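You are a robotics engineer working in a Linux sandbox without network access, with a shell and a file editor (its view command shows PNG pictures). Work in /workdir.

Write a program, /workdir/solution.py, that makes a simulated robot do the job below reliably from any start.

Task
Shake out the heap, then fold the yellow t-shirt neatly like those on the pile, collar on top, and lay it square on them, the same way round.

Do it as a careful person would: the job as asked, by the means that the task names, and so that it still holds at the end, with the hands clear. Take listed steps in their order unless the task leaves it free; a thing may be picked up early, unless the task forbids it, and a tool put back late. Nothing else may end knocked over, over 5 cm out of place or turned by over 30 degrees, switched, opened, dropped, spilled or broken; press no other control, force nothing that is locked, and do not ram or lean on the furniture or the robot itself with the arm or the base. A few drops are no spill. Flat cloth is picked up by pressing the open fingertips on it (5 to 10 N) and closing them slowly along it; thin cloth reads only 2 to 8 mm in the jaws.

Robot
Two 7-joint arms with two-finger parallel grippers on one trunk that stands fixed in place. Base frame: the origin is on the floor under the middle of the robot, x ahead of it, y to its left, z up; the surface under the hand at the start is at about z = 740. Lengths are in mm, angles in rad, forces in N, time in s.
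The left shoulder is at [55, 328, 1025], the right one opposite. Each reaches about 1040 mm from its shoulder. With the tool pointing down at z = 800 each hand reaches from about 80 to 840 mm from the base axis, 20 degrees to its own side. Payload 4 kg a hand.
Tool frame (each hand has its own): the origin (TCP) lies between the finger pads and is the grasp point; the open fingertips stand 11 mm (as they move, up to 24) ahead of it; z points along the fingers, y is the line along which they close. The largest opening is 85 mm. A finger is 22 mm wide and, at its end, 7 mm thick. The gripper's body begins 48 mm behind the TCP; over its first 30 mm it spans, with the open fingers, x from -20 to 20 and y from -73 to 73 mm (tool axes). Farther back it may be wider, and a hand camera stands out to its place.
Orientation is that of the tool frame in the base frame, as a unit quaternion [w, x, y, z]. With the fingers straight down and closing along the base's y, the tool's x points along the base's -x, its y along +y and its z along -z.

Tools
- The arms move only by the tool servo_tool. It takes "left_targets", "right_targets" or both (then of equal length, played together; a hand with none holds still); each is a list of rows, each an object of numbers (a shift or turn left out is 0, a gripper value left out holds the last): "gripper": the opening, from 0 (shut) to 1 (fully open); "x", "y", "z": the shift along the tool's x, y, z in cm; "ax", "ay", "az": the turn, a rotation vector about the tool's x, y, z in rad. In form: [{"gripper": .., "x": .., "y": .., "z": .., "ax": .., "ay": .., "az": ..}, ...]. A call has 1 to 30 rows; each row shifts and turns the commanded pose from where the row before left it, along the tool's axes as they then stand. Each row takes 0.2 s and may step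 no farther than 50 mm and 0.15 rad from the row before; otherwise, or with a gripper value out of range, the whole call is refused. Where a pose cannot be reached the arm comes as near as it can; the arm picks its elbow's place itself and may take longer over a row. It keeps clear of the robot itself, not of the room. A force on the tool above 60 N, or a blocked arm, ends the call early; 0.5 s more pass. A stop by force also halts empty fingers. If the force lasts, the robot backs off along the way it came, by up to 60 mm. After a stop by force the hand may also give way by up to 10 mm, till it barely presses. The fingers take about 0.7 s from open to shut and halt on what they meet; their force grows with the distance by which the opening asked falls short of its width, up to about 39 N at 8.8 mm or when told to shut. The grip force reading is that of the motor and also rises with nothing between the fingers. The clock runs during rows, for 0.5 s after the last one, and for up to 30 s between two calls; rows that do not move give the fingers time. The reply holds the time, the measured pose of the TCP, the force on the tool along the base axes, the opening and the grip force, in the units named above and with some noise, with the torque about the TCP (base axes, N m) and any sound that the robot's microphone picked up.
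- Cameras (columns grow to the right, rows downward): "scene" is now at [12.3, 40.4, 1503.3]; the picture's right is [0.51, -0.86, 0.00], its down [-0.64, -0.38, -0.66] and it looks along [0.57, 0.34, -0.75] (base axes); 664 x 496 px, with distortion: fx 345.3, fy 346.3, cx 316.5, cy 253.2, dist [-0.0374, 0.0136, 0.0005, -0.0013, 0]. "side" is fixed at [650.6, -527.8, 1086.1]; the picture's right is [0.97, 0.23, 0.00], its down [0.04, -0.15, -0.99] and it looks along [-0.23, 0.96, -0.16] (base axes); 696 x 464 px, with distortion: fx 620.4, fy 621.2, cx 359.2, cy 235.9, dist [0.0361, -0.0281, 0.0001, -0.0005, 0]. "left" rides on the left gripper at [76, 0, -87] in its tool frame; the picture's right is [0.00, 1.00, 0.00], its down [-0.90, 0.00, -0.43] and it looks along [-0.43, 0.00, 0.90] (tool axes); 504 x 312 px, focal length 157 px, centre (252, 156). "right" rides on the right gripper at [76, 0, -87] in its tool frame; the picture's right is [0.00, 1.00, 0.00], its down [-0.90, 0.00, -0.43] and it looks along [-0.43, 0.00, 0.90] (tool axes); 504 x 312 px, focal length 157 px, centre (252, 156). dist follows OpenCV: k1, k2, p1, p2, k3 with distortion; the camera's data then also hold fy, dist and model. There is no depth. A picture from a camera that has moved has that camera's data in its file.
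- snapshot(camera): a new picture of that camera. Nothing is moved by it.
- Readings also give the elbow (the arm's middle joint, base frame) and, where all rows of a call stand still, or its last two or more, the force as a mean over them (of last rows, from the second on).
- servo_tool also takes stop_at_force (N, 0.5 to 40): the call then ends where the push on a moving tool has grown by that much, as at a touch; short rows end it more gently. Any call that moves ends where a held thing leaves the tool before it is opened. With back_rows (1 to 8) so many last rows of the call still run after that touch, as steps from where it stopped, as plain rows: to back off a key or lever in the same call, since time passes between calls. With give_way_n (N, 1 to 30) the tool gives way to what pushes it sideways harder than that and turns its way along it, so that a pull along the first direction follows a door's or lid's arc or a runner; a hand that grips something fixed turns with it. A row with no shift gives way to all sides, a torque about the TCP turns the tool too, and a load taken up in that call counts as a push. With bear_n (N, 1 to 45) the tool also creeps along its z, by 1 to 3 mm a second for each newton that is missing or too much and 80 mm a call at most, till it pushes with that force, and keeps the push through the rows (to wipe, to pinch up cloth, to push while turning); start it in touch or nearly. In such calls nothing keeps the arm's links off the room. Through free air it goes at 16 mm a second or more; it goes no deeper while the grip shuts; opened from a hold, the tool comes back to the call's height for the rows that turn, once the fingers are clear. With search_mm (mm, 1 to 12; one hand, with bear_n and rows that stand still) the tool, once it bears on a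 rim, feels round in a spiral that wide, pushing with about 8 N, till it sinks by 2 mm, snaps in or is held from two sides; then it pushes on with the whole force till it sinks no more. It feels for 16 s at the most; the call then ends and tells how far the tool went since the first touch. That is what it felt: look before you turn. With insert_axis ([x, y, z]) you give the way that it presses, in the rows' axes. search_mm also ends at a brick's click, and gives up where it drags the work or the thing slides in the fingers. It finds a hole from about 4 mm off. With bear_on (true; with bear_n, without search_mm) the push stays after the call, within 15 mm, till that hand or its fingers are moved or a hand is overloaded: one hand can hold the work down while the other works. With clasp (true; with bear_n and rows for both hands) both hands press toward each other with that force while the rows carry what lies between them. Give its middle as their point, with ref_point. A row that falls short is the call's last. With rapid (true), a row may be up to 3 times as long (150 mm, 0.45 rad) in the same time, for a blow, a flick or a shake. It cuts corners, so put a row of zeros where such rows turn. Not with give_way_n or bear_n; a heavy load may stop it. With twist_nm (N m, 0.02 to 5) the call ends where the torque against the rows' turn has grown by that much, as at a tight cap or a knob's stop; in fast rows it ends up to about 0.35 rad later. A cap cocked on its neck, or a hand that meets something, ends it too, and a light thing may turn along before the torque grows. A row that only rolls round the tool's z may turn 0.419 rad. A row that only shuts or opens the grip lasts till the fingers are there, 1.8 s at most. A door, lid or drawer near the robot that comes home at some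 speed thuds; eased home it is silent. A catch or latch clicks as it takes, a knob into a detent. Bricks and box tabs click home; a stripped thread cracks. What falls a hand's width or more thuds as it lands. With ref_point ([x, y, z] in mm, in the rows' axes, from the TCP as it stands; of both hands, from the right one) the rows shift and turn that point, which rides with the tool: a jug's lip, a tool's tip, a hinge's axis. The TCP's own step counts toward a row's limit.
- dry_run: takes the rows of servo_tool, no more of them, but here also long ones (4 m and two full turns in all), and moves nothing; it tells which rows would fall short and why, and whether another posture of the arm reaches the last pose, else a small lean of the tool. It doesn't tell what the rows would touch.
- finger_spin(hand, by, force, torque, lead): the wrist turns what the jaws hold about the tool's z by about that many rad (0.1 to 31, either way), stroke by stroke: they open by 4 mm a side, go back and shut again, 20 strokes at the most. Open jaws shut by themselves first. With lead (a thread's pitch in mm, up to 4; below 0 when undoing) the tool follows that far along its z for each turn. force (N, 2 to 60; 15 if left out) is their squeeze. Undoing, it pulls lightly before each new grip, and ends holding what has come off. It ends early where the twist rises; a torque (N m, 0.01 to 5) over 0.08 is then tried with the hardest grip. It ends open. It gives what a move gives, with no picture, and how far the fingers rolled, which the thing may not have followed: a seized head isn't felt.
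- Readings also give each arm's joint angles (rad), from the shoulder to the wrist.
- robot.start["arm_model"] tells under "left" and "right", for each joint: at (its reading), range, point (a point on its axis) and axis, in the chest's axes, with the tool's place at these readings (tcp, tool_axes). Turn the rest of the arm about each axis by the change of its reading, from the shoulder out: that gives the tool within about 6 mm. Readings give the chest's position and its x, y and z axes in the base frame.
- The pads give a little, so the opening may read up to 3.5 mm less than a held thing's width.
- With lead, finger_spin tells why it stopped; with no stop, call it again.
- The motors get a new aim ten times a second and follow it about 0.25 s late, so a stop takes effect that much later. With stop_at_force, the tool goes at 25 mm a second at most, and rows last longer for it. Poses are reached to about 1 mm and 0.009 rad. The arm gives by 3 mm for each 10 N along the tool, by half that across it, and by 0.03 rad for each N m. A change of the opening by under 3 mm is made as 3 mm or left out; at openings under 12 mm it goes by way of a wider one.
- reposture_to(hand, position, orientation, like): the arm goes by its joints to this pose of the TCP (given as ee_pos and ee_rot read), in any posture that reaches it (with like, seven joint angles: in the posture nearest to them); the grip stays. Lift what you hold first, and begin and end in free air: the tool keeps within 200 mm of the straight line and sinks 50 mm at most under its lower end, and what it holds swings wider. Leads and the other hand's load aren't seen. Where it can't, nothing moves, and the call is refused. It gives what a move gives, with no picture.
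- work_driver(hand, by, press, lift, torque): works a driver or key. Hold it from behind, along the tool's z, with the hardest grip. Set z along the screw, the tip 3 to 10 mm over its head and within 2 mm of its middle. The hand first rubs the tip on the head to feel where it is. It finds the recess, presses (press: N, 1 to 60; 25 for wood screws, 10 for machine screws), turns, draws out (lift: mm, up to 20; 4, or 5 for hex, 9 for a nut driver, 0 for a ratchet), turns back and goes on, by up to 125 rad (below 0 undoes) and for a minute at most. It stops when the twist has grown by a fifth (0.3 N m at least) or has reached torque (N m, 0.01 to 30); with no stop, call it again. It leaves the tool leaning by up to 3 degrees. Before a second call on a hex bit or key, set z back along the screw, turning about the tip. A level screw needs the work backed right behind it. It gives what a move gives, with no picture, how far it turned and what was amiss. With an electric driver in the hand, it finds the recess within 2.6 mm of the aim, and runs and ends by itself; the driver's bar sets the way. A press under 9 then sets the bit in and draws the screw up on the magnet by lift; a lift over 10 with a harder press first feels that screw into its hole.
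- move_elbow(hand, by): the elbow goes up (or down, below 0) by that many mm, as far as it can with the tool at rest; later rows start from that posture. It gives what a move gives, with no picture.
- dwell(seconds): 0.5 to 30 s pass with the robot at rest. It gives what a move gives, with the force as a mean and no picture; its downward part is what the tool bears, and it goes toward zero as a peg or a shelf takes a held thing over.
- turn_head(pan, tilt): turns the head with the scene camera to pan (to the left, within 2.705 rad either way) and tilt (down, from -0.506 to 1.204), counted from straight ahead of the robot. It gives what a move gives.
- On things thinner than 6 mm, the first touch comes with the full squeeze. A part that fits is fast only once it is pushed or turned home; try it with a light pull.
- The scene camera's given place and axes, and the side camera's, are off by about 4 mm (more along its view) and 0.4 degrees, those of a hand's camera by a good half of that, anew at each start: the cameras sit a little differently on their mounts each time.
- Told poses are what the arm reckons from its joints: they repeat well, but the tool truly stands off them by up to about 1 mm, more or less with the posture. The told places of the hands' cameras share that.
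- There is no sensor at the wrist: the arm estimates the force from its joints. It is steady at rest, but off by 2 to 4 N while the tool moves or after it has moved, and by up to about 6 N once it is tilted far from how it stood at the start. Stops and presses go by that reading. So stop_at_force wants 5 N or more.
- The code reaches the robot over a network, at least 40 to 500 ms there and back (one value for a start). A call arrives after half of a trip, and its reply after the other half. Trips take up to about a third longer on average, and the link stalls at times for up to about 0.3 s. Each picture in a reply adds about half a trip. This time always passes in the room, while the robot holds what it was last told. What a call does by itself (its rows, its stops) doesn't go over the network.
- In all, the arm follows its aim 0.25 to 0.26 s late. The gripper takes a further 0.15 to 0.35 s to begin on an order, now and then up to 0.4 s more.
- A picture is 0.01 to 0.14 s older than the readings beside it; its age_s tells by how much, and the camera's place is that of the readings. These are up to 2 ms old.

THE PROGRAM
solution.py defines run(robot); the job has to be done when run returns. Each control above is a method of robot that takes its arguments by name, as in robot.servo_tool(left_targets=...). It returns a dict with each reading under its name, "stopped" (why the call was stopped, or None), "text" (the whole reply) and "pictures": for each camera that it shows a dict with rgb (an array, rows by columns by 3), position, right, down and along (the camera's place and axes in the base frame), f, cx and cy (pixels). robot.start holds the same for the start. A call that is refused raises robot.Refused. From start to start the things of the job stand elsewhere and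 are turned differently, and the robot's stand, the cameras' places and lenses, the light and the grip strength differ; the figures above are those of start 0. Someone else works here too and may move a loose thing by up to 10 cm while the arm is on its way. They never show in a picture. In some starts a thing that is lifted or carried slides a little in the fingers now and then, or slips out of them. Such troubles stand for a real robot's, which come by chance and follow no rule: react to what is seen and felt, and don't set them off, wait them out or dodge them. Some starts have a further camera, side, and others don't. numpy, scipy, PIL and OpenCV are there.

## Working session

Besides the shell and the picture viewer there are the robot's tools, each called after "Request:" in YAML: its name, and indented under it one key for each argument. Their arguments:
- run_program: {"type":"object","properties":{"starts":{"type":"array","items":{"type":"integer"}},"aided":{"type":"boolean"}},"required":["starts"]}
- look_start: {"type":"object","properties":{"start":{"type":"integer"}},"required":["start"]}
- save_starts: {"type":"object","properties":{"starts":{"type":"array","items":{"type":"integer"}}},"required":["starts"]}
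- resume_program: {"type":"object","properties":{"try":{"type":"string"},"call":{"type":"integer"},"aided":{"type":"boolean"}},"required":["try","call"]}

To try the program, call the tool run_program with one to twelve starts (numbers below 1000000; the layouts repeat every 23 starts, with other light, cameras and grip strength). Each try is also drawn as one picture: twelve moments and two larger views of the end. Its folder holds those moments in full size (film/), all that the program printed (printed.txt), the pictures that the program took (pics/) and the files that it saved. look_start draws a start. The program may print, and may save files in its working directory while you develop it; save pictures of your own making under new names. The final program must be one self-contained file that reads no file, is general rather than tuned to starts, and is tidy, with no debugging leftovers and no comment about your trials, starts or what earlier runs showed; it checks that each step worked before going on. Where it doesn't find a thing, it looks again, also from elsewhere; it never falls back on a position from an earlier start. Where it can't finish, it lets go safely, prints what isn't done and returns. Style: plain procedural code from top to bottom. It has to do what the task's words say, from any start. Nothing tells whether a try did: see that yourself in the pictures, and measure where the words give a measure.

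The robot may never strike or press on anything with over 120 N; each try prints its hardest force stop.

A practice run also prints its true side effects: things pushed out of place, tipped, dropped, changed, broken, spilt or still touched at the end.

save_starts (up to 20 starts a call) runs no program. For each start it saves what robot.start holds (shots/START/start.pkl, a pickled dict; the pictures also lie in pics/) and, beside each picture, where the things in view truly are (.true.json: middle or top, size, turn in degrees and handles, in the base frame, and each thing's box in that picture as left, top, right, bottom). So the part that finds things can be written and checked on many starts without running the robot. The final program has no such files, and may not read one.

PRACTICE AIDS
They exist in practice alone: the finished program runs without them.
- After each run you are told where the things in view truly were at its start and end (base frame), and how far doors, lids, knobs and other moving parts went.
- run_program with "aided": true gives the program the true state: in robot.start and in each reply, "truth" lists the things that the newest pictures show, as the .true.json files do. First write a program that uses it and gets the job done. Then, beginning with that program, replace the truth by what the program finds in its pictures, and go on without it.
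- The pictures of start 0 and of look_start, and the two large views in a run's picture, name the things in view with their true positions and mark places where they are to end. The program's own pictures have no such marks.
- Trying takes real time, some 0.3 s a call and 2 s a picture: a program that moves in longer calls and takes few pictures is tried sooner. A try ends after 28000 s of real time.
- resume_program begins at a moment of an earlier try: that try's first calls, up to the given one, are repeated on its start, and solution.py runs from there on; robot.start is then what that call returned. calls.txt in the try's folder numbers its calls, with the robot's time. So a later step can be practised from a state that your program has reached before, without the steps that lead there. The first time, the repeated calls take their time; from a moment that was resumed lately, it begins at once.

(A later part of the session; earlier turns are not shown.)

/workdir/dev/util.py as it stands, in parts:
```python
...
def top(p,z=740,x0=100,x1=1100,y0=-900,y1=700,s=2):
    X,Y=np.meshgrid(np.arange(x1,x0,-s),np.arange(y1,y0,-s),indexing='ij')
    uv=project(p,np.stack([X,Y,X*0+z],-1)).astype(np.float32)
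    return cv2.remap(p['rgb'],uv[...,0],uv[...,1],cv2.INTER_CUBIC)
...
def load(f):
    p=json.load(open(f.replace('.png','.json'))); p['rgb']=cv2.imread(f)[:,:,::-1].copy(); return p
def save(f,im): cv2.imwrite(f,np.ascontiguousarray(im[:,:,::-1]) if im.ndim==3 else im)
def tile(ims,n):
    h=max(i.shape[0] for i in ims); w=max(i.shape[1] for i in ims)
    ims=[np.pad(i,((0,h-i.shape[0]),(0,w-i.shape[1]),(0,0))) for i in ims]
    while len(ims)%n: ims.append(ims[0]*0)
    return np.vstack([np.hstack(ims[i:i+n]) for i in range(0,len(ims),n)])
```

```bash
cd /workdir/dev; sed -n 400,800p src.py
```

```text
def survey(robot, around, height=4.0, also=()):
    """The shirt as both hand cameras see it from above the given points."""
    x, y = (np.min(around, axis=0) + np.max(around, axis=0)) / 2
    y = np.clip(y, -300, 174)
    return shirt_in(look_down(robot, {hand: (x, y + 110 * SIDE[hand]) for hand in HANDS}) + list(also), height)


def table_edge(colours):
    """x of the table's near edge: where its even, pale top ends."""
    profile = np.median(colours[:, np.abs(GRID[0, :, 1] + 50) < 150], axis=1).min(axis=1)
    xs = GRID[:, 0, 0]
    off = (profile < 0.7 * np.median(profile[(xs > 420) & (xs < 520)])) & (xs < 450)
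    return xs[off].max() if off.any() else xs[0]


def pile_in(pictures, height):
    """The patch that is a full rectangle with the emblem on it, and its box; None if there is none."""
    for patch in patches_in(yellow_in(top_view(pictures, height))):
        emblem = emblem_of(patch)
        if emblem is not None and 25000 < patch["area"] < 70000:
            box = box_of(patch, unit(emblem - GRID[patch["print"]].mean(0)))
            if box["fill"] > 0.82:
                return dict(box, height=height, emblem=emblem)
    return None


def find_pile(robot):
    """Find the pile with the head camera, then measure it from two places with the right hand's."""
    for pan in (0.0, -0.5, 0.5):
        now.update(robot.turn_head(pan=pan, tilt=0.9))
        rough = pile_in([take(robot, "scene")], 30.0)
        if rough:
            break
    if pan:
        now.update(robot.turn_head(pan=0.0, tilt=0.9))
    if not rough:
        raise Setback("the pile is not to be seen")
    x, y = np.clip(rough["middle"][0], 330, 650), rough["middle"][1] + 30
    pictures = [look_down(robot, {"right": (at, y)})[0] for at in (x + (150 if x < 480 else -150), x)]
    chest = np.linalg.norm(GRID - rough["middle"], axis=2) < 70
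    heights = np.arange(10.0, 130.0, 2.0)
    scores = []
    for height in heights:
        points = np.column_stack([GRID[chest], np.full(chest.sum(), room["table"] + height)])
        a, b = (ndimage.map_coordinates(p["rgb"][..., 0].astype(float), pixels_of(p, points)[::-1], order=1) for p in pictures)
        scores.append(np.corrcoef(a, b)[0, 1])
    pile = pile_in(pictures[1:], heights[np.nanargmax(scores)])
    if not pile:
        raise Setback("the pile can't be measured")
    room["pile"] = pile


# ---------------------------------------------------------------- getting ready

def ready_arms(robot):
    room["table"] = 740.0
    move(robot, {"right": [([400, -330, 1060], pointing_down(PI / 2))], "left": [([400, min(tip("left")[1], 330) - 80, 1060],)]})
    settle_arm(robot, "left", np.array([400.0, 250.0, 1060.0]))
    settle_arm(robot, "right", np.array([380.0, -380.0, 1060.0]))


def learn_room(robot):
    """Feel the table's height, find its edge and the pile, and choose where to work."""
    now.update(robot.turn_head(pan=0.0, tilt=0.9))
    colours = top_view([take(robot, "scene")], 0.0)
    edge = table_edge(colours)
    clearance = ndimage.distance_transform_edt(~yellow_in(colours)) * CELL
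    free = GRID[(clearance > 130) & (GRID[..., 0] > edge + 100)]
    spot = free[np.argmin(np.linalg.norm(free - [450, -150], axis=1))]
    move(robot, {"right": [(above(spot, 120), None, 0), (above(spot, 20),)]})
    move(robot, {"right": [(above(spot, -20),)]}, step=4, stop_at_force=6)
    if now["stopped"]:
        room["table"] = tip("right")[2]
    move(robot, {"right": [(above(spot, 120), None, 50)]})
    park(robot)
    find_pile(robot)
    room["middle"] = np.array([max(510.0, edge + 255), np.clip(room["pile"]["middle"][1] + 420, 0, 100)])


# ---------------------------------------------------------------- shaking out

def corners_of(patch):
    """Pointed places of the outline, each with the way from it into the cloth."""
    hull = cv2.convexHull(patch["outline"].astype(np.float32))
    corners = []
    for point in cv2.approxPolyDP(hull, 7, True)[:, 0].astype(float):
        near = patch["cells"][np.linalg.norm(patch["cells"] - point, axis=1) < 45]
        corners.append((point, unit(near.mean(0) - point)))
    return corners


def corner_spot(hand, corner):
    """How a hand takes a corner: closing along the way into the cloth, with the wrist at ease."""
    point, inward = corner
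    easy = (angle_of(point - SHOULDER[hand][:2]) - SIDE[hand] * PI / 2) / 2
    yaw = min((angle_of(inward) + k * PI / 2 for k in (-1, 1)), key=lambda a: abs(wrap(a - easy)))
    return point + 5 * inward, inward, pointing_down(yaw)


def rim_line(patch, origin, along, out, first, last):
    """Offset and slope of the patch's edge on the out side, between two distances along."""
    local = (patch["cells"] - origin) @ np.array([along, out]).T
    marks = np.array([(at, local[np.abs(local[:, 0] - at) < 3, 1].max(initial=-999)) for at in np.arange(first, last, 8.0)])
    i, j = np.triu_indices(len(marks), len(marks) // 3)
    slope = np.median((marks[j, 1] - marks[i, 1]) / (marks[j, 0] - marks[i, 0]))
    return np.median(marks[:, 1] - slope * marks[:, 0]), slope


def hem_of(patch):
    """Middle of the hem and the way from it to the collar, where it lies open with both corners."""
    corners = [point for point, _ in corners_of(patch)]
    best, hem = 0.86, None
    for a in corners:
        for b in corners:
            half = np.linalg.norm(b - a) / 2
            if not 0.85 < 2 * half / HEM_WIDTH < 1.1:
                continue
            middle, across = (a + b) / 2, unit(b - a)
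            axes = np.array([across, left_of(across)])
            u, v = np.linspace(14 - half, half - 14, 30), np.linspace(20, 130, 15)
            inside = [np.column_stack([u, 0 * u + 22])] + [np.column_stack([0 * v + s * (half - 18), v]) for s in (-1, 1)]
            outside = [np.column_stack([u, 0 * u - 22])] + [np.column_stack([0 * v + s * (half + 22), v]) for s in (-1, 1)]
            score = covered(patch, middle + np.vstack(inside) @ axes) - covered(patch, middle + np.vstack(outside) @ axes)
            score += half / 1e4
            if score > best:
                best, hem = score, {"middle": middle, "up": left_of(across), "half": half}
    return hem


def lay_strip(robot, hand):
    """Lift the shirt by one hand, shake it and draw it out along the table."""
    x, y = room["middle"]
    s, R = SIDE[hand], pointing_down(0.0)
    move(robot, {hand: [(above(tip(hand), max(220, tip(hand)[2] - room["table"])),), (above([x, y + 80 * s], 640), R)]})
    shake(robot, [hand], heading(PI / 2))
    move(robot, {hand: [(above([x, y + s * dy], height), R) for dy, height in ((-190, 530), (30, 280), (250, 50), (290, 25))]})


def spread(robot):
    """Lift the shirt by the two ends in the hands, pull it wide, shake it and lay it down."""
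    middle, half, facing = pair_now()
    grips = {hand: tilted(pointing_down(0.0), [0, -SIDE[hand]], 0.35) for hand in HANDS}
    x, y = room["middle"]
    high = np.array([x, min(y, 30)])
    move(robot, {hand: [(above(tip(hand), 100),)] + way for hand, way in pair_way([(high, 500, 0, 0.4)], half, grips).items()})
    half = max(half, min(taut_half(take(robot, "scene")), SLEEVE_SPAN / 2) - 12)
    move(robot, pair_way([(high, 500, 0, 0.4)], half, grips))
    shake(robot, HANDS, heading(0))
    lay = [(np.array([x + dx, high[1]]), height, 0, tilt) for dx, height, tilt in ((230, 380, 0.4), (70, 230, 0.2), (-120, 40, 0), (-160, 25, 0))]
    move(robot, pair_way(lay, half, grips))
    move(robot, {hand: [(tip(hand) + 3 * UP, None, 45), (tip(hand) + 6 * UP,), (tip(hand) + 9 * UP,),
                        (tip(hand) + [0, 25 * SIDE[hand], 25],), (tip(hand) + [0, 25 * SIDE[hand], 100],)] for hand in HANDS})


def taut_half(picture):
    """Half the length of the cloth's top edge as it sags between the hands."""
    line = np.linspace(tip("left"), tip("right"), 9)
    drops = np.arange(0.0, 250.0, 3.0)
    yellow = yellow_in(picture["rgb"].astype(np.float32)).astype(float)
    for point in line[1:-1]:
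        seen = ndimage.map_coordinates(yellow, pixels_of(picture, point - np.outer(drops, UP))[::-1], order=0) > 0
        point[2] -= drops[np.argmax(seen)]
    return np.linalg.norm(np.diff(line, axis=0), axis=1).sum() / 2


def open_heap(robot, shirt, round_number):
    """Go from end to end of the hanging shirt till the hands hold two far ends, then spread it."""
    hand = "left" if shirt["middle"][1] > -100 else "right"
    handy = unit([300, 0] - shirt["middle"])
    corners = sorted(corners_of(shirt), key=lambda c: -np.linalg.norm(c[0] - shirt["middle"]) - 0.7 * (c[0] - shirt["middle"]) @ handy)
    pinch(robot, {hand: corner_spot(hand, corners[round_number % 2])})
    for regrips_left in (2, 1, 0):
        lay_strip(robot, hand)
        free, held = OTHER[hand], tip(hand)[:2]
        strip = shirt_in(look_down(robot, {free: room["middle"] + [0, 10 * SIDE[free]]}, 420))
        end = max(corners_of(strip), key=lambda c: np.linalg.norm(c[0] - held))
        wide = np.linalg.norm(end[0] - held) > 0.8 * SLEEVE_SPAN or not regrips_left
        if not wide:
            release(robot, {hand: heading(SIDE[hand] * PI / 2)})
            move(robot, {hand: [([380, 340 * SIDE[hand], 1060], pointing_down(-SIDE[hand] * PI / 2))]})
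        pinch(robot, {free: corner_spot(free, end)})
        if wide:
            return spread(robot)
        hand = free


def lay_by_hem(robot, shirt, hem):
    """Hang the shirt from its hem corners, shake it and lay it out with the hem to the left."""
    facing = angle_of(hem["up"] if emblem_of(shirt) is None else -hem["up"])
    if abs(facing) > 2.0:
        facing = wrap(facing + PI)
    grips = {hand: pointing_down(-SIDE[hand] * (PI / 2 - 0.2)) for hand in HANDS}
    spots = {hand: (hem["middle"] + SIDE[hand] * (hem["half"] - 16) * left_of(heading(facing)), hem["up"],
                    turned(facing * UP) @ grips[hand]) for hand in HANDS}
    pinch(robot, spots)
    middle, half, facing = pair_now()
    centre = room["middle"]
    move(robot, pair_way([(middle + 30 * hem["up"], 110, facing, 0), ((middle + 120 * hem["up"] + centre) / 2, 330, 0.8 * facing, 0),
                          (centre, 540, 0, 0.5)], half, grips))
    shake(robot, HANDS, heading(0))
    left = heading(PI / 2)
    lay = [(centre - 100 * left, 480, -PI / 4, 0.4)]
    lay += [(centre + dy * left, height, -PI / 2, tilt)
            for dy, height, tilt in ((-230, 440, 0.5), (-190, 370, 0.5), (-20, 215, 0.2), (140, 35, 0), (175, 8, 0), (185, 6, 0))]
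    move(robot, pair_way(lay, half + 2, grips))
    release(robot, {hand: left for hand in HANDS}, 50)


def flat_frame(shirt, hem):
    """Origin, axes and measures of a shirt that lies open on its front with the hem to the left, else None."""
    if hem is None or emblem_of(shirt) is not None or hem["up"][1] > -0.9:
        return None
    origin, up = hem["middle"], hem["up"]
    (far, far_slope), (near, near_slope) = (rim_line(shirt, origin, up, s * left_of(up), 30, 210) for s in (1, -1))
    origin, up = origin + (far - near) / 2 * left_of(up), unit(up + (far_slope - near_slope) / 2 * left_of(up))
    origin = origin - rim_line(shirt, origin, left_of(up), -up, -110, 110)[0] * up
    u, v = ((shirt["cells"] - origin) @ np.array([left_of(up), up]).T).T
    frame = {"origin": origin, "up": up, "half": (far + near) / 2 + 60 * (far_slope + near_slope), "length": v.max(),
             "collar": u[v > v.max() - 35].mean(), "sleeves": min(u.max(), -u.min())}
    lies_open = (frame["length"] > 0.94 * SHIRT_LENGTH and frame["half"] > 0.46 * HEM_WIDTH and abs(frame["collar"]) < 20
                 and frame["sleeves"] > frame["half"] + 35)
    return frame if lies_open and np.linalg.norm(shirt["middle"] - room["middle"]) < 110 else None


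def shake_out(robot):
    """Work on the shirt till it lies open on its front; returns it and its frame."""
    hem_lifts = 0
    for round_number in range(8):
        park(robot)
        overview = take(robot, "scene")
        shirt = survey(robot, shirt_in([overview], 15.0)["outline"], also=[overview])
        hem = hem_of(shirt)
        while hem and hem_lifts < 3:
            frame = flat_frame(shirt, hem)
            if frame:
                return shirt, frame
            lay_by_hem(robot, shirt, hem)
            hem_lifts += 1
            shirt = survey(robot, [room["middle"]])
            hem = hem_of(shirt)
        hem_lifts = 0
        open_heap(robot, shirt, round_number)
    raise Setback("the shirt does not come to lie open")


# ---------------------------------------------------------------- folding

def swing_over(robot, folds, rest):
    """Carry held edges in half circles over their creases; folds gives each hand (end point, way of travel)."""
    ways = {}
    for hand, (end, way) in folds.items():
        start, R = tip(hand)[:2], rotation(hand)
        radius = np.linalg.norm(end - start) / 2
        lean = np.arcsin(-R[:2, 2] @ way)
        ways[hand] = [(above(start + (end - start) * (1 - np.cos(t)) / 2, 8 + (rest - 8) * t / PI + 0.85 * radius * np.sin(t)),
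                       tilted(R, -way, (0.65 - lean) * max(0.0, 1.4 * t / PI - 0.4))) for t in np.linspace(0, PI, 11)[1:]]
    move(robot, ways)
    release(robot, {hand: way for hand, (_, way) in folds.items()})


def fold_side(robot, shirt, frame, side):
    """Fold one side with its sleeve onto the back: side 1 is the far one."""
    origin, up = frame["origin"], frame["up"]
    out = side * left_of(up)
    seam, slope = rim_line(shirt, origin, up, out, 30, 210)
    crease = seam + 120 * slope - frame["half"] + room["pile"]["width"] / 2 - 3
    u, v = ((shirt["cells"] - origin) @ np.array([out, up]).T).T
    places = {"left": v[(u > seam - 45) & (u < seam - 15)].min() + 24, "right": v[(v > 200) & (u > u[v > 200].max() - 28)].mean()}
    spots, folds = {}, {}
    for hand, at in places.items():
        edge = np.percentile(u[np.abs(v - at) < 10], 99)
        spots[hand] = (origin + at * up + edge * out, -out, pointing_down(angle_of(SIDE[hand] * up)))
        folds[hand] = (origin + at * up + (2 * crease - edge + BITE + 6) * out, -out)
    pinch(robot, spots)
    swing_over(robot, folds, 17)
    shirt = survey(robot, shirt["outline"], 8.0)
    u = (shirt["cells"] - origin) @ out
    offset, slope = rim_line(shirt, origin, up, out, 20, 370)
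    if max(abs(offset - crease), abs(offset + 370 * slope - crease), u.max() - crease) > 20:
        raise Setback("a side fold is not straight")
    return shirt


def fold_in_half(robot, shirt, frame):
    """Fold the hem up onto the back of the shoulders."""
    box = box_of(shirt, frame["up"])
    up, out = box["along"], left_of(box["along"])
    crease = box["length"] / 2 - (room["pile"]["length"] - 12)
    spots, folds = {}, {}
    for hand in HANDS:
        line = box["middle"] + SIDE[hand] * (box["width"] / 2 - 32) * out
        edge = -rim_line(shirt, line, out, -up, -20, 21)[0]
        R = tilted(pointing_down(angle_of(SIDE[hand] * out)), -SIDE[hand] * out, 0.15)
        spots[hand] = (line + edge * up, up, R)
        folds[hand] = (line + (2 * crease - edge - BITE - 3 - 22) * up, up)
    pinch(robot, spots, layers=4, bite=BITE + 3)
    swing_over(robot, folds, 24)
    move(robot, {hand: [(tip(hand) + np.append(SIDE[hand] * (40 * out - 70 * up), 50),)] for hand in HANDS})
    shirt = survey(robot, [box["middle"] + box["length"] / 4 * up], 14.0)
    box = box_of(shirt, up)
    if abs(box["width"] - room["pile"]["width"]) > 24 or abs(box["length"] + 12 - room["pile"]["length"]) > 24 or box["fill"] < 0.85:
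        raise Setback("the folded shirt is not the size of those on the pile")
    return shirt


def lay_on_pile(robot, shirt, frame):
    """Hang the folded shirt from its crease, turn it and lay it on the pile from the collar end back."""
    box = box_of(shirt, frame["up"])
    up, half = box["along"], box["width"] / 2 - 30
    facing = angle_of(-up)
    grips = {"left": tilted(pointing_down(-PI / 2), [0, -1], 0.35), "right": tilted(pointing_down(-PI / 2), [0, 1], 0.05)}
    spots = {}
    for hand in HANDS:
        line = box["middle"] + SIDE[hand] * half * left_of(-up)
        spots[hand] = (line - rim_line(shirt, line, left_of(up), -up, -20, 21)[0] * up, up, turned(facing * UP) @ grips[hand])
    pinch(robot, spots, layers=8, bite=BITE + 8)
    middle, half, facing = pair_now()
    move(robot, pair_way([(middle + d * up, height, facing, 0) for d, height in ((15, 80), (80, 190), (150, 270))], half, grips))
    pile = room["pile"]
    along, top, hang = pile["along"], pile["height"], pile["length"] - 32
    end = pile["middle"] - (pile["length"] / 2 - 28) * along
    goal = angle_of(along)
    over = end + (hang + 5) * along
    move(robot, pair_way([((middle + 150 * up + over) / 2, top + hang + 50, (facing + goal) / 2, 0.3),
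                          (over, top + hang + 25, goal, 0.8)], half, grips))
    lay = [(end + ahead * hang * along, top + 14 + height * hang, goal, 0.8)
           for ahead, height in ((1.0, 0.92), (0.8, 0.8), (0.5, 0.6), (0.25, 0.36), (0.08, 0.13), (0, 0))]
    move(robot, pair_way(lay, half, grips), step=30)
    release(robot, {hand: -along for hand in HANDS}, 40)


def check_pile(robot):
    park(robot)
    pile = room["pile"]
    pictures = look_down(robot, {"right": pile["middle"] + [0, 30]}, 400)
    top = pile_in(pictures, pile["height"] + 15)
    park(robot)
    return top


def run(robot):
    now.update(robot.start)
    ready_arms(robot)
    learn_room(robot)
    for _ in range(2):
        try:
            shirt, frame = shake_out(robot)
            for side in (1, -1):
                shirt = fold_side(robot, shirt, frame, side)
            shirt = fold_in_half(robot, shirt, frame)
            lay_on_pile(robot, shirt, frame)
            check_pile(robot)
            return
        except (Setback, robot.Refused) as trouble:
            print("Setback:", trouble)
            let_go(robot)
```

```bash
cd /workdir/dev; cat dbg.py; cat mk.sh; cat pics.py; cat util.py; ls; ls ../runs
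```

```text
# ======== development wrapper
import time as _time, pickle as _pickle
_T0=_time.time(); _N=[0]; _LAST={}; _LOG=[]; _LIMIT=float("@LIMIT@")
np.set_printoptions(precision=1,suppress=True,linewidth=200)
def _short(x):
    if isinstance(x,dict):
        if "mask" in x: return f"patch(area={x['area']:.0f},mid={x['middle']})"
        if "rgb" in x: return "pic"
        return "{"+", ".join(f"{k}:{_short(v)}" for k,v in x.items())+"}"
    if isinstance(x,np.ndarray):
        if x.shape==(2,) and abs(np.linalg.norm(x)-1)<1e-3: return f"<{np.degrees(angle_of(x)):.1f}>"
        return str(x) if x.size<5 else "arr"
    if isinstance(x,(list,tuple)): return "["+", ".join(map(_short,x))+"]"
    if isinstance(x,float): return f"{x:.2f}"
    return str(x) if isinstance(x,(int,str,type(None))) else ""
def _img(name):
    cv2.imwrite(name,np.ascontiguousarray(_LAST["im"][::-1,::-1,::-1]))
def _px(p): return (int((p[1]+900)/CELL),int((p[0]-100)/CELL))
def _trace(name,enter=False):
    f=globals()[name]
    def g(*a,**k):
        if enter: print(f"[{now['time_s']:.0f}s {_time.time()-_T0:.0f}r #{len(_LOG)}] {name}",_short(a[1:]))
        if name=="pinch" and "im" in _LAST:
            for e,i,R in a[1].values(): cv2.line(_LAST["im"],_px(e),_px(e+27*i),(255,0,0),2)
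            _img(_LAST["name"])
        r=f(*a,**k)
        if name=="top_view": _LAST["im"]=r.clip(0,255).astype(np.uint8); return r
        if name in("shirt_in","pile_in"):
            if name=="shirt_in":
                for p in r["outline"][::3]: _LAST["im"][_px(p)[::-1]]=(0,0,255)
            _N[0]+=1; _LAST["name"]=f"map{_N[0]:02d}_{now['time_s']:.0f}s_{name[:4]}{len(a[0])}.jpg"; _img(_LAST["name"])
        if name=="pinch": print("     ",{h:(now[h+"_opening"],now[h+"_finger_force"]) for h in a[1]})
        if not enter: print("    ",name,"->",_short(r))
        return r
    globals()[name]=g
for _n in "top_view shirt_in pile_in hem_of flat_frame box_of table_edge taut_half".split(): _trace(_n)
for _n in "learn_room pinch lay_strip spread open_heap lay_by_hem fold_side fold_in_half lay_on_pile check_pile let_go".split(): _trace(_n,True)
class _Stop(BaseException): pass
class _Proxy:
    def __init__(s,r): s.r=r; s.start=r.start; s.Refused=r.Refused; s.last=None
    def __getattr__(s,n):
        def g(**k):
            if now["time_s"]>_LIMIT: raise _Stop()
            r=getattr(s.r,n)(**k)
            _LOG.append((n,k,{a:b for a,b in r.items() if a!="pictures"}))
            ex=[l for l in r["text"].split("\n") if not l.startswith(("left_","right_","chest","head","time_s","taken")) and "allow a turn" not in l]
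            if ex: print("      !",len(_LOG),n,ex)
            if n=="snapshot":
                for t in r.get("truth",[]):
                    if t["name"]=="yellow t-shirt":
                        x=str({a:np.array(t[a]).astype(int).tolist() if a!="lies_open" else t[a] for a in("own_corners","neck","top_z","lies_open")})
                        if x!=s.last: print("      truth",x)
                        s.last=x
            return r
        return g
_run=run
def run(robot):
    p=_Proxy(robot)
    try:
        _run(p)
        if "pile" in room:
            m=room["pile"]["middle"]
            move(p,{"right":[(above(m+[0,230],170),tilted(pointing_down(0.0),[0,-1],0.0))]}); take(p,"right"); park(p)
    except _Stop: print("STOPPED by dev limit")
    finally:
        _pickle.dump(_LOG,open("log.pkl","wb"))
        print("room",_short(room),"max elbow y",max(l[2]["left_elbow"][1] for l in _LOG if "left_elbow" in l[2]),"real",round(_time.time()-_T0))
#!/bin/bash
cd /workdir; cat dev/src.py $2 > solution.py; sed "s/@LIMIT@/${1:-400}/" dev/dbg.py >> solution.py; python3 -c "import solution"; date
from util import *
import glob,sys
d=sorted(glob.glob(f'/workdir/runs/{sys.argv[1]}*'))[0]
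fs=[f for f in sorted(glob.glob(d+'/pics/*.png')) if '/000_' not in f]
if len(sys.argv)>2 and sys.argv[2]: fs=eval('fs['+sys.argv[2]+']') if ':' in sys.argv[2] else [f for f in fs if any(k in f.split('/')[-1] for k in sys.argv[2].split(','))]
n=int(sys.argv[3]) if len(sys.argv)>3 else 3
W=int(sys.argv[4]) if len(sys.argv)>4 else 500
ims=[]
for f in fs:
    im=cv2.imread(f)[:,:,::-1]; im=cv2.resize(im,(W,im.shape[0]*W//im.shape[1]),interpolation=cv2.INTER_AREA if W<im.shape[1] else cv2.INTER_CUBIC).copy()
    cv2.putText(im,f.split('/')[-1][:-4],(3,14),0,0.5,(255,0,0)); ims.append(im)
save('/workdir/dev/o.png',tile(ims,n))
import pickle,numpy as np,cv2,json,sys
def project(p,P):
    P=np.asarray(P,float)-np.asarray(p['position'])
    z=P@np.asarray(p['along']); z=np.where(z<1,1e-3,z)
    x=P@np.asarray(p['right'])/z; y=P@np.asarray(p['down'])/z
    if p.get('dist') is not None:
        k1,k2,p1,p2,k3=p['dist']; r=np.minimum(x*x+y*y,4)
        s=1+k1*r+k2*r*r+k3*r**3
        x,y=x*s+2*p1*x*y+p2*(r+2*x*x),y*s+p1*(r+2*y*y)+2*p2*x*y
    return np.stack([p['f']*x+p['cx'],p.get('fy',p['f'])*y+p['cy']],-1)
def top(p,z=740,x0=100,x1=1100,y0=-900,y1=700,s=2):
    X,Y=np.meshgrid(np.arange(x1,x0,-s),np.arange(y1,y0,-s),indexing='ij')
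    uv=project(p,np.stack([X,Y,X*0+z],-1)).astype(np.float32)
    return cv2.remap(p['rgb'],uv[...,0],uv[...,1],cv2.INTER_CUBIC)
def grid(im,x0=100,x1=1100,y0=-900,y1=700,s=2,step=100):
    im=im.copy()
    for x in range(int(np.ceil(x0/step))*step,x1+1,step):
        for y in range(int(np.ceil(y0/step))*step,y1+1,step):
            cv2.drawMarker(im,(int((y1-y)/s),int((x1-x)/s)),(255,0,0),0,5,1)
        cv2.putText(im,str(x),(0,int((x1-x)/s)+4),0,0.35,(255,0,0))
    for y in range(int(np.ceil(y0/step))*step,y1+1,step):
        cv2.putText(im,str(y),(int((y1-y)/s)-12,im.shape[0]-3),0,0.35,(255,0,0))
    return im
def load(f):
    p=json.load(open(f.replace('.png','.json'))); p['rgb']=cv2.imread(f)[:,:,::-1].copy(); return p
def save(f,im): cv2.imwrite(f,np.ascontiguousarray(im[:,:,::-1]) if im.ndim==3 else im)
def tile(ims,n):
    h=max(i.shape[0] for i in ims); w=max(i.shape[1] for i in ims)
    ims=[np.pad(i,((0,h-i.shape[0]),(0,w-i.shape[1]),(0,0))) for i in ims]
    while len(ims)%n: ims.append(ims[0]*0)
    return np.vstack([np.hstack(ims[i:i+n]) for i in range(0,len(ims),n)])
dbg.py
kin.py
lib0.py
m_left0.png
m_left1.png
m_right0.png
m_right1.png
m_scene0.png
m_scene1.png
mk.sh
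mont.py
o.png
o2.png
pics.py
src.py
t1.py
util.py
002_start1
004_start0
005_start0
006_start0
006_start1
007_start0
008_start0
009_start0
010_start0
011_start0
012_start1
012_start10
012_start12
012_start17
012_start2
012_start9
```

```bash
cd /workdir/runs; ls 012_start1 012_start1/pics 012_start1/film; cat 012_start1/printed.txt | cut -c1-260 | head -50; nproc; free -g
```

```text
012_start1:
calls.txt
film
film.png
log.pkl
map01_28s_pile1.jpg
map02_32s_pile1.jpg
map03_34s_shir1.jpg
map04_37s_shir3.jpg
map05_79s_shir1.jpg
map06_82s_shir3.jpg
pics
printed.txt
solution.py

012_start1/film:
00_0s.png
01_16s.png
02_25s.png
03_28s.png
04_34s.png
05_40s.png
06_53s.png
07_58s.png
08_73s.png
09_79s.png
10_85s.png
11_87s.png

012_start1/pics:
000_left.json
000_left.png
000_right.json
000_right.png
000_scene.json
000_scene.png
000_side.json
000_side.png
006_scene.json
006_scene.png
013_scene.json
013_scene.png
015_right.json
015_right.png
017_right.json
017_right.png
020_scene.json
020_scene.png
022_left.json
022_left.png
023_right.json
023_right.png
042_scene.json
042_scene.png
044_left.json
044_left.png
045_right.json
045_right.png
[18s 12r #3] learn_room []
      truth {'own_corners': [[620, 336, 741], [618, 263, 741], [509, 221, 741], [698, 300, 741]], 'neck': [580, 177, 745], 'top_z': 851, 'lies_open': 0.21}
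     table_edge -> 188.00
      ! 7 servo_tool ["stopped in row 8 (right hand): the force on the tool changed by as much as was asked; the commanded pose now lies on the row's line, as far along as the tool got"]
     box_of -> {middle:[ 391.2 -507.3], along:<-14.4>, length:219.56, width:190.00, fill:0.94}
     pile_in -> {middle:[ 391.2 -507.3], along:<-14.4>, length:219.56, width:190.00, fill:0.94, height:30.00, emblem:[ 392.8 -513.4]}
     box_of -> {middle:[ 397.2 -507.6], along:<-103.4>, length:181.00, width:215.33, fill:0.95}
     pile_in -> {middle:[ 397.2 -507.6], along:<-103.4>, length:181.00, width:215.33, fill:0.95, height:32.00, emblem:[ 393.1 -505.9]}
     shirt_in -> patch(area=31700,mid=[620.9 255.2])
     shirt_in -> patch(area=28812,mid=[609.3 256.1])
     hem_of -> None
[37s 32r #20] open_heap [patch(area=28812,mid=[609.3 256.1]), 0]
[37s 32r #20] pinch [{left:[[496.9 225.2], <-8.6>, arr]}]
      {'left': (3.6, 6.2)}
[42s 52r #22] lay_strip [left]
      ! 25 servo_tool ['left hand out of reach, approached as far as the arm can: row 3 (row 3: the arm would meet the other arm; short by 9.0 mm and 0.0 rad)']
Setback: the left hand fell short of its goal
[54s 113r #25] let_go []
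[58s 126r #26] lay_strip [left]
      truth {'own_corners': [[480, -124, 742], [549, -18, 772], [517, 288, 745], [565, -160, 758]], 'neck': [483, 55, 756], 'top_z': 789, 'lies_open': 0.35}
     shirt_in -> patch(area=47808,mid=[530.4  49.8])
     shirt_in -> patch(area=49472,mid=[536.3  50.2])
     hem_of -> None
[82s 207r #35] open_heap [patch(area=49472,mid=[536.3  50.2]), 0]
[82s 207r #35] pinch [{left:[[ 489.8 -120.7], <41.0>, arr]}]
      ! 36 servo_tool ['left hand out of reach, approached as far as the arm can: row 7 (row 7: the arm would meet the other arm; short by 24.0 mm and 0.035 rad)']
Setback: the left hand fell short of its goal
[85s 209r #36] let_go []
      ! 37 servo_tool ['stops so far: 1', 'stopped in row 6 (left hand): the arm was blocked (hand on the other arm); the commanded pose is now the measured one']
room {table:739.80, pile:{middle:[ 397.2 -507.6], along:<-103.4>, length:181.00, width:215.33, fill:0.95, height:32.00, emblem:[ 393.1 -505.9]}, middle:[510.   0.]} max elbow y 333.1 real 210
Traceback (most recent call last):
  File "solution.py", line 746, in run
    shirt, frame = shake_out(robot)
                   ~~~~~~~~~^^^^^^^
  File "solution.py", line 641, in shake_out
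    open_heap(robot, shirt, round_number)
    ~~~~~~~~~^^^^^^^^^^^^^^^^^^^^^^^^^^^^
  File "solution.py", line 783, in g
    r=f(*a,**k)
  File "solution.py", line 570, in open_heap
    pinch(robot, {hand: corner_spot(hand, corners[round_number % 2])})
    ~~~~~^^^^^^^^^^^^^^^^^^^^^^^^^^^^^^^^^^^^^^^^^^^^^^^^^^^^^^^^^^^^^
  File "solution.py", line 783, in g
    r=f(*a,**k)
  File "solution.py", line 252, in pinch
    move(robot, down)
    ~~~~^^^^^^^^^^^^^
  File "solution.py", line 199, in move
    raise Setback(f"the {hand} hand fell short of its goal")
<run_path>.Setback: the left hand fell short of its goal
2
               total        used        free      shared  buff/cache   available
Mem:               3           0           3           0           0           3
Swap:              0           0           0
```

```bash
cd /workdir/dev; cat > t2.py <<'E'
from util import *
import glob
ims=[]
for s in (1,2,9,10,12,17):
    fs=sorted(glob.glob(f'/workdir/runs/012_start{s}/pics/*_right.png'))
    fs=[f for f in fs if '/000_' not in f]
    p=load(fs[1])
    x,y=p['position'][:2]
    ims.append(top(p,782,x-170,x+170,y-200,y+140,0.8))
save('o.png',tile(ims,3))
E
python3 t2.py
```

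```text
(no output)
```

View /workdir/dev/o.png

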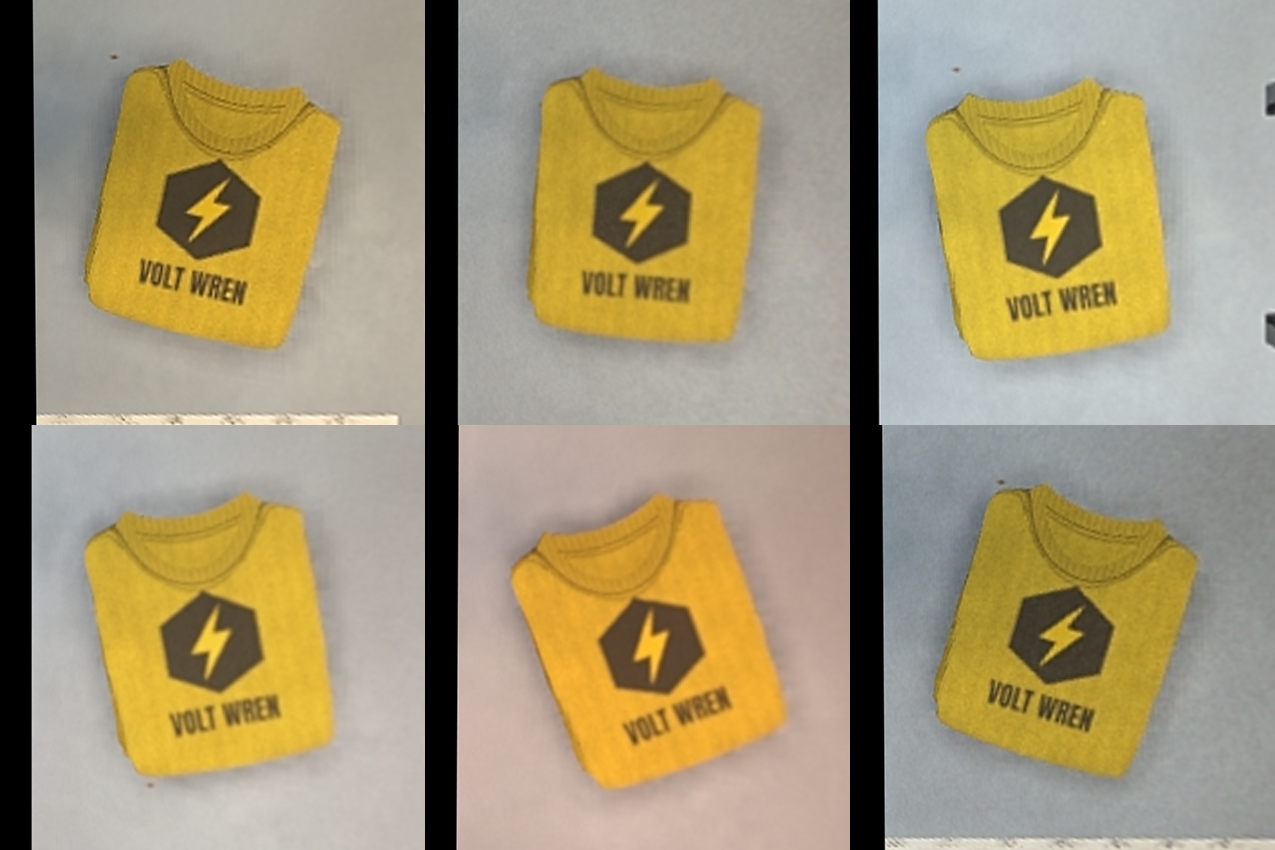

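```bash
cd /workdir/dev; cat > maps.py <<'E'
from util import *
import glob,sys
# maps.py RUN pattern ncols [x0 x1 y0 y1] : tile of map pictures over starts
run,pat,n=sys.argv[1],sys.argv[2],int(sys.argv[3])
x0,x1,y0,y1=map(int,sys.argv[4:8]) if len(sys.argv)>7 else (220,860,-340,420)
ims=[]
for d in sorted(glob.glob(f'/workdir/runs/{run}*')):
    fs=sorted(glob.glob(d+'/map*.jpg'))
    fs=eval('fs['+pat+']') if ':' in pat else [f for f in fs if any(k in f.split('/')[-1] for k in pat.split(','))]
    for f in fs:
        im=cv2.imread(f)[:,:,::-1]
        im=im[(1100-x1)//2:(1100-x0)//2,(700-y1)//2:(700-y0)//2].copy()
        cv2.putText(im,d.split('start')[-1]+' '+f.split('/')[-1][3:-4],(3,12),0,0.42,(255,0,0)); ims.append(im)
save('/workdir/dev/o.png',tile(ims,n))
E
python3 maps.py 012 map04,map06 4; grep -h "truth" ../runs/012*/printed.txt | cut -c1-200
```

```text
      truth {'own_corners': [[620, 336, 741], [618, 263, 741], [509, 221, 741], [698, 300, 741]], 'neck': [580, 177, 745], 'top_z': 851, 'lies_open': 0.21}
      truth {'own_corners': [[480, -124, 742], [549, -18, 772], [517, 288, 745], [565, -160, 758]], 'neck': [483, 55, 756], 'top_z': 789, 'lies_open': 0.35}
      truth {'own_corners': [[681, 363, 741], [663, 292, 741], [548, 275, 741], [749, 312, 741]], 'neck': [607, 216, 745], 'top_z': 851, 'lies_open': 0.2}
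      truth {'own_corners': [[484, -105, 742], [570, 13, 742], [550, 272, 743], [537, -160, 741]], 'neck': [535, 80, 741], 'top_z': 789, 'lies_open': 0.35}
      truth {'own_corners': [[599, 345, 741], [615, 274, 741], [521, 206, 741], [682, 331, 741]], 'neck': [600, 181, 745], 'top_z': 851, 'lies_open': 0.21}
      truth {'own_corners': [[493, -99, 742], [500, -15, 750], [501, 278, 743], [461, -154, 741]], 'neck': [473, 93, 742], 'top_z': 787, 'lies_open': 0.36}
      truth {'own_corners': [[599, 363, 741], [576, 294, 741], [460, 285, 741], [663, 308, 741]], 'neck': [515, 223, 745], 'top_z': 851, 'lies_open': 0.2}
      truth {'own_corners': [[484, -114, 742], [552, 30, 746], [438, 298, 751], [538, -66, 741]], 'neck': [470, 50, 775], 'top_z': 786, 'lies_open': 0.35}
      truth {'own_corners': [[685, 425, 741], [695, 353, 741], [594, 294, 741], [767, 403, 741]], 'neck': [671, 262, 745], 'top_z': 851, 'lies_open': 0.2}
      truth {'own_corners': [[614, -112, 742], [606, 22, 741], [602, 296, 744], [591, -138, 741]], 'neck': [492, 88, 742], 'top_z': 783, 'lies_open': 0.41}
      truth {'own_corners': [[554, 515, 741], [586, 449, 741], [508, 362, 741], [639, 519, 741]], 'neck': [591, 355, 745], 'top_z': 851, 'lies_open': 0.2}
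      truth {'own_corners': [[453, -34, 742], [493, 115, 744], [523, 361, 743], [527, -72, 741]], 'neck': [479, 167, 742], 'top_z': 791, 'lies_open': 0.4}
```

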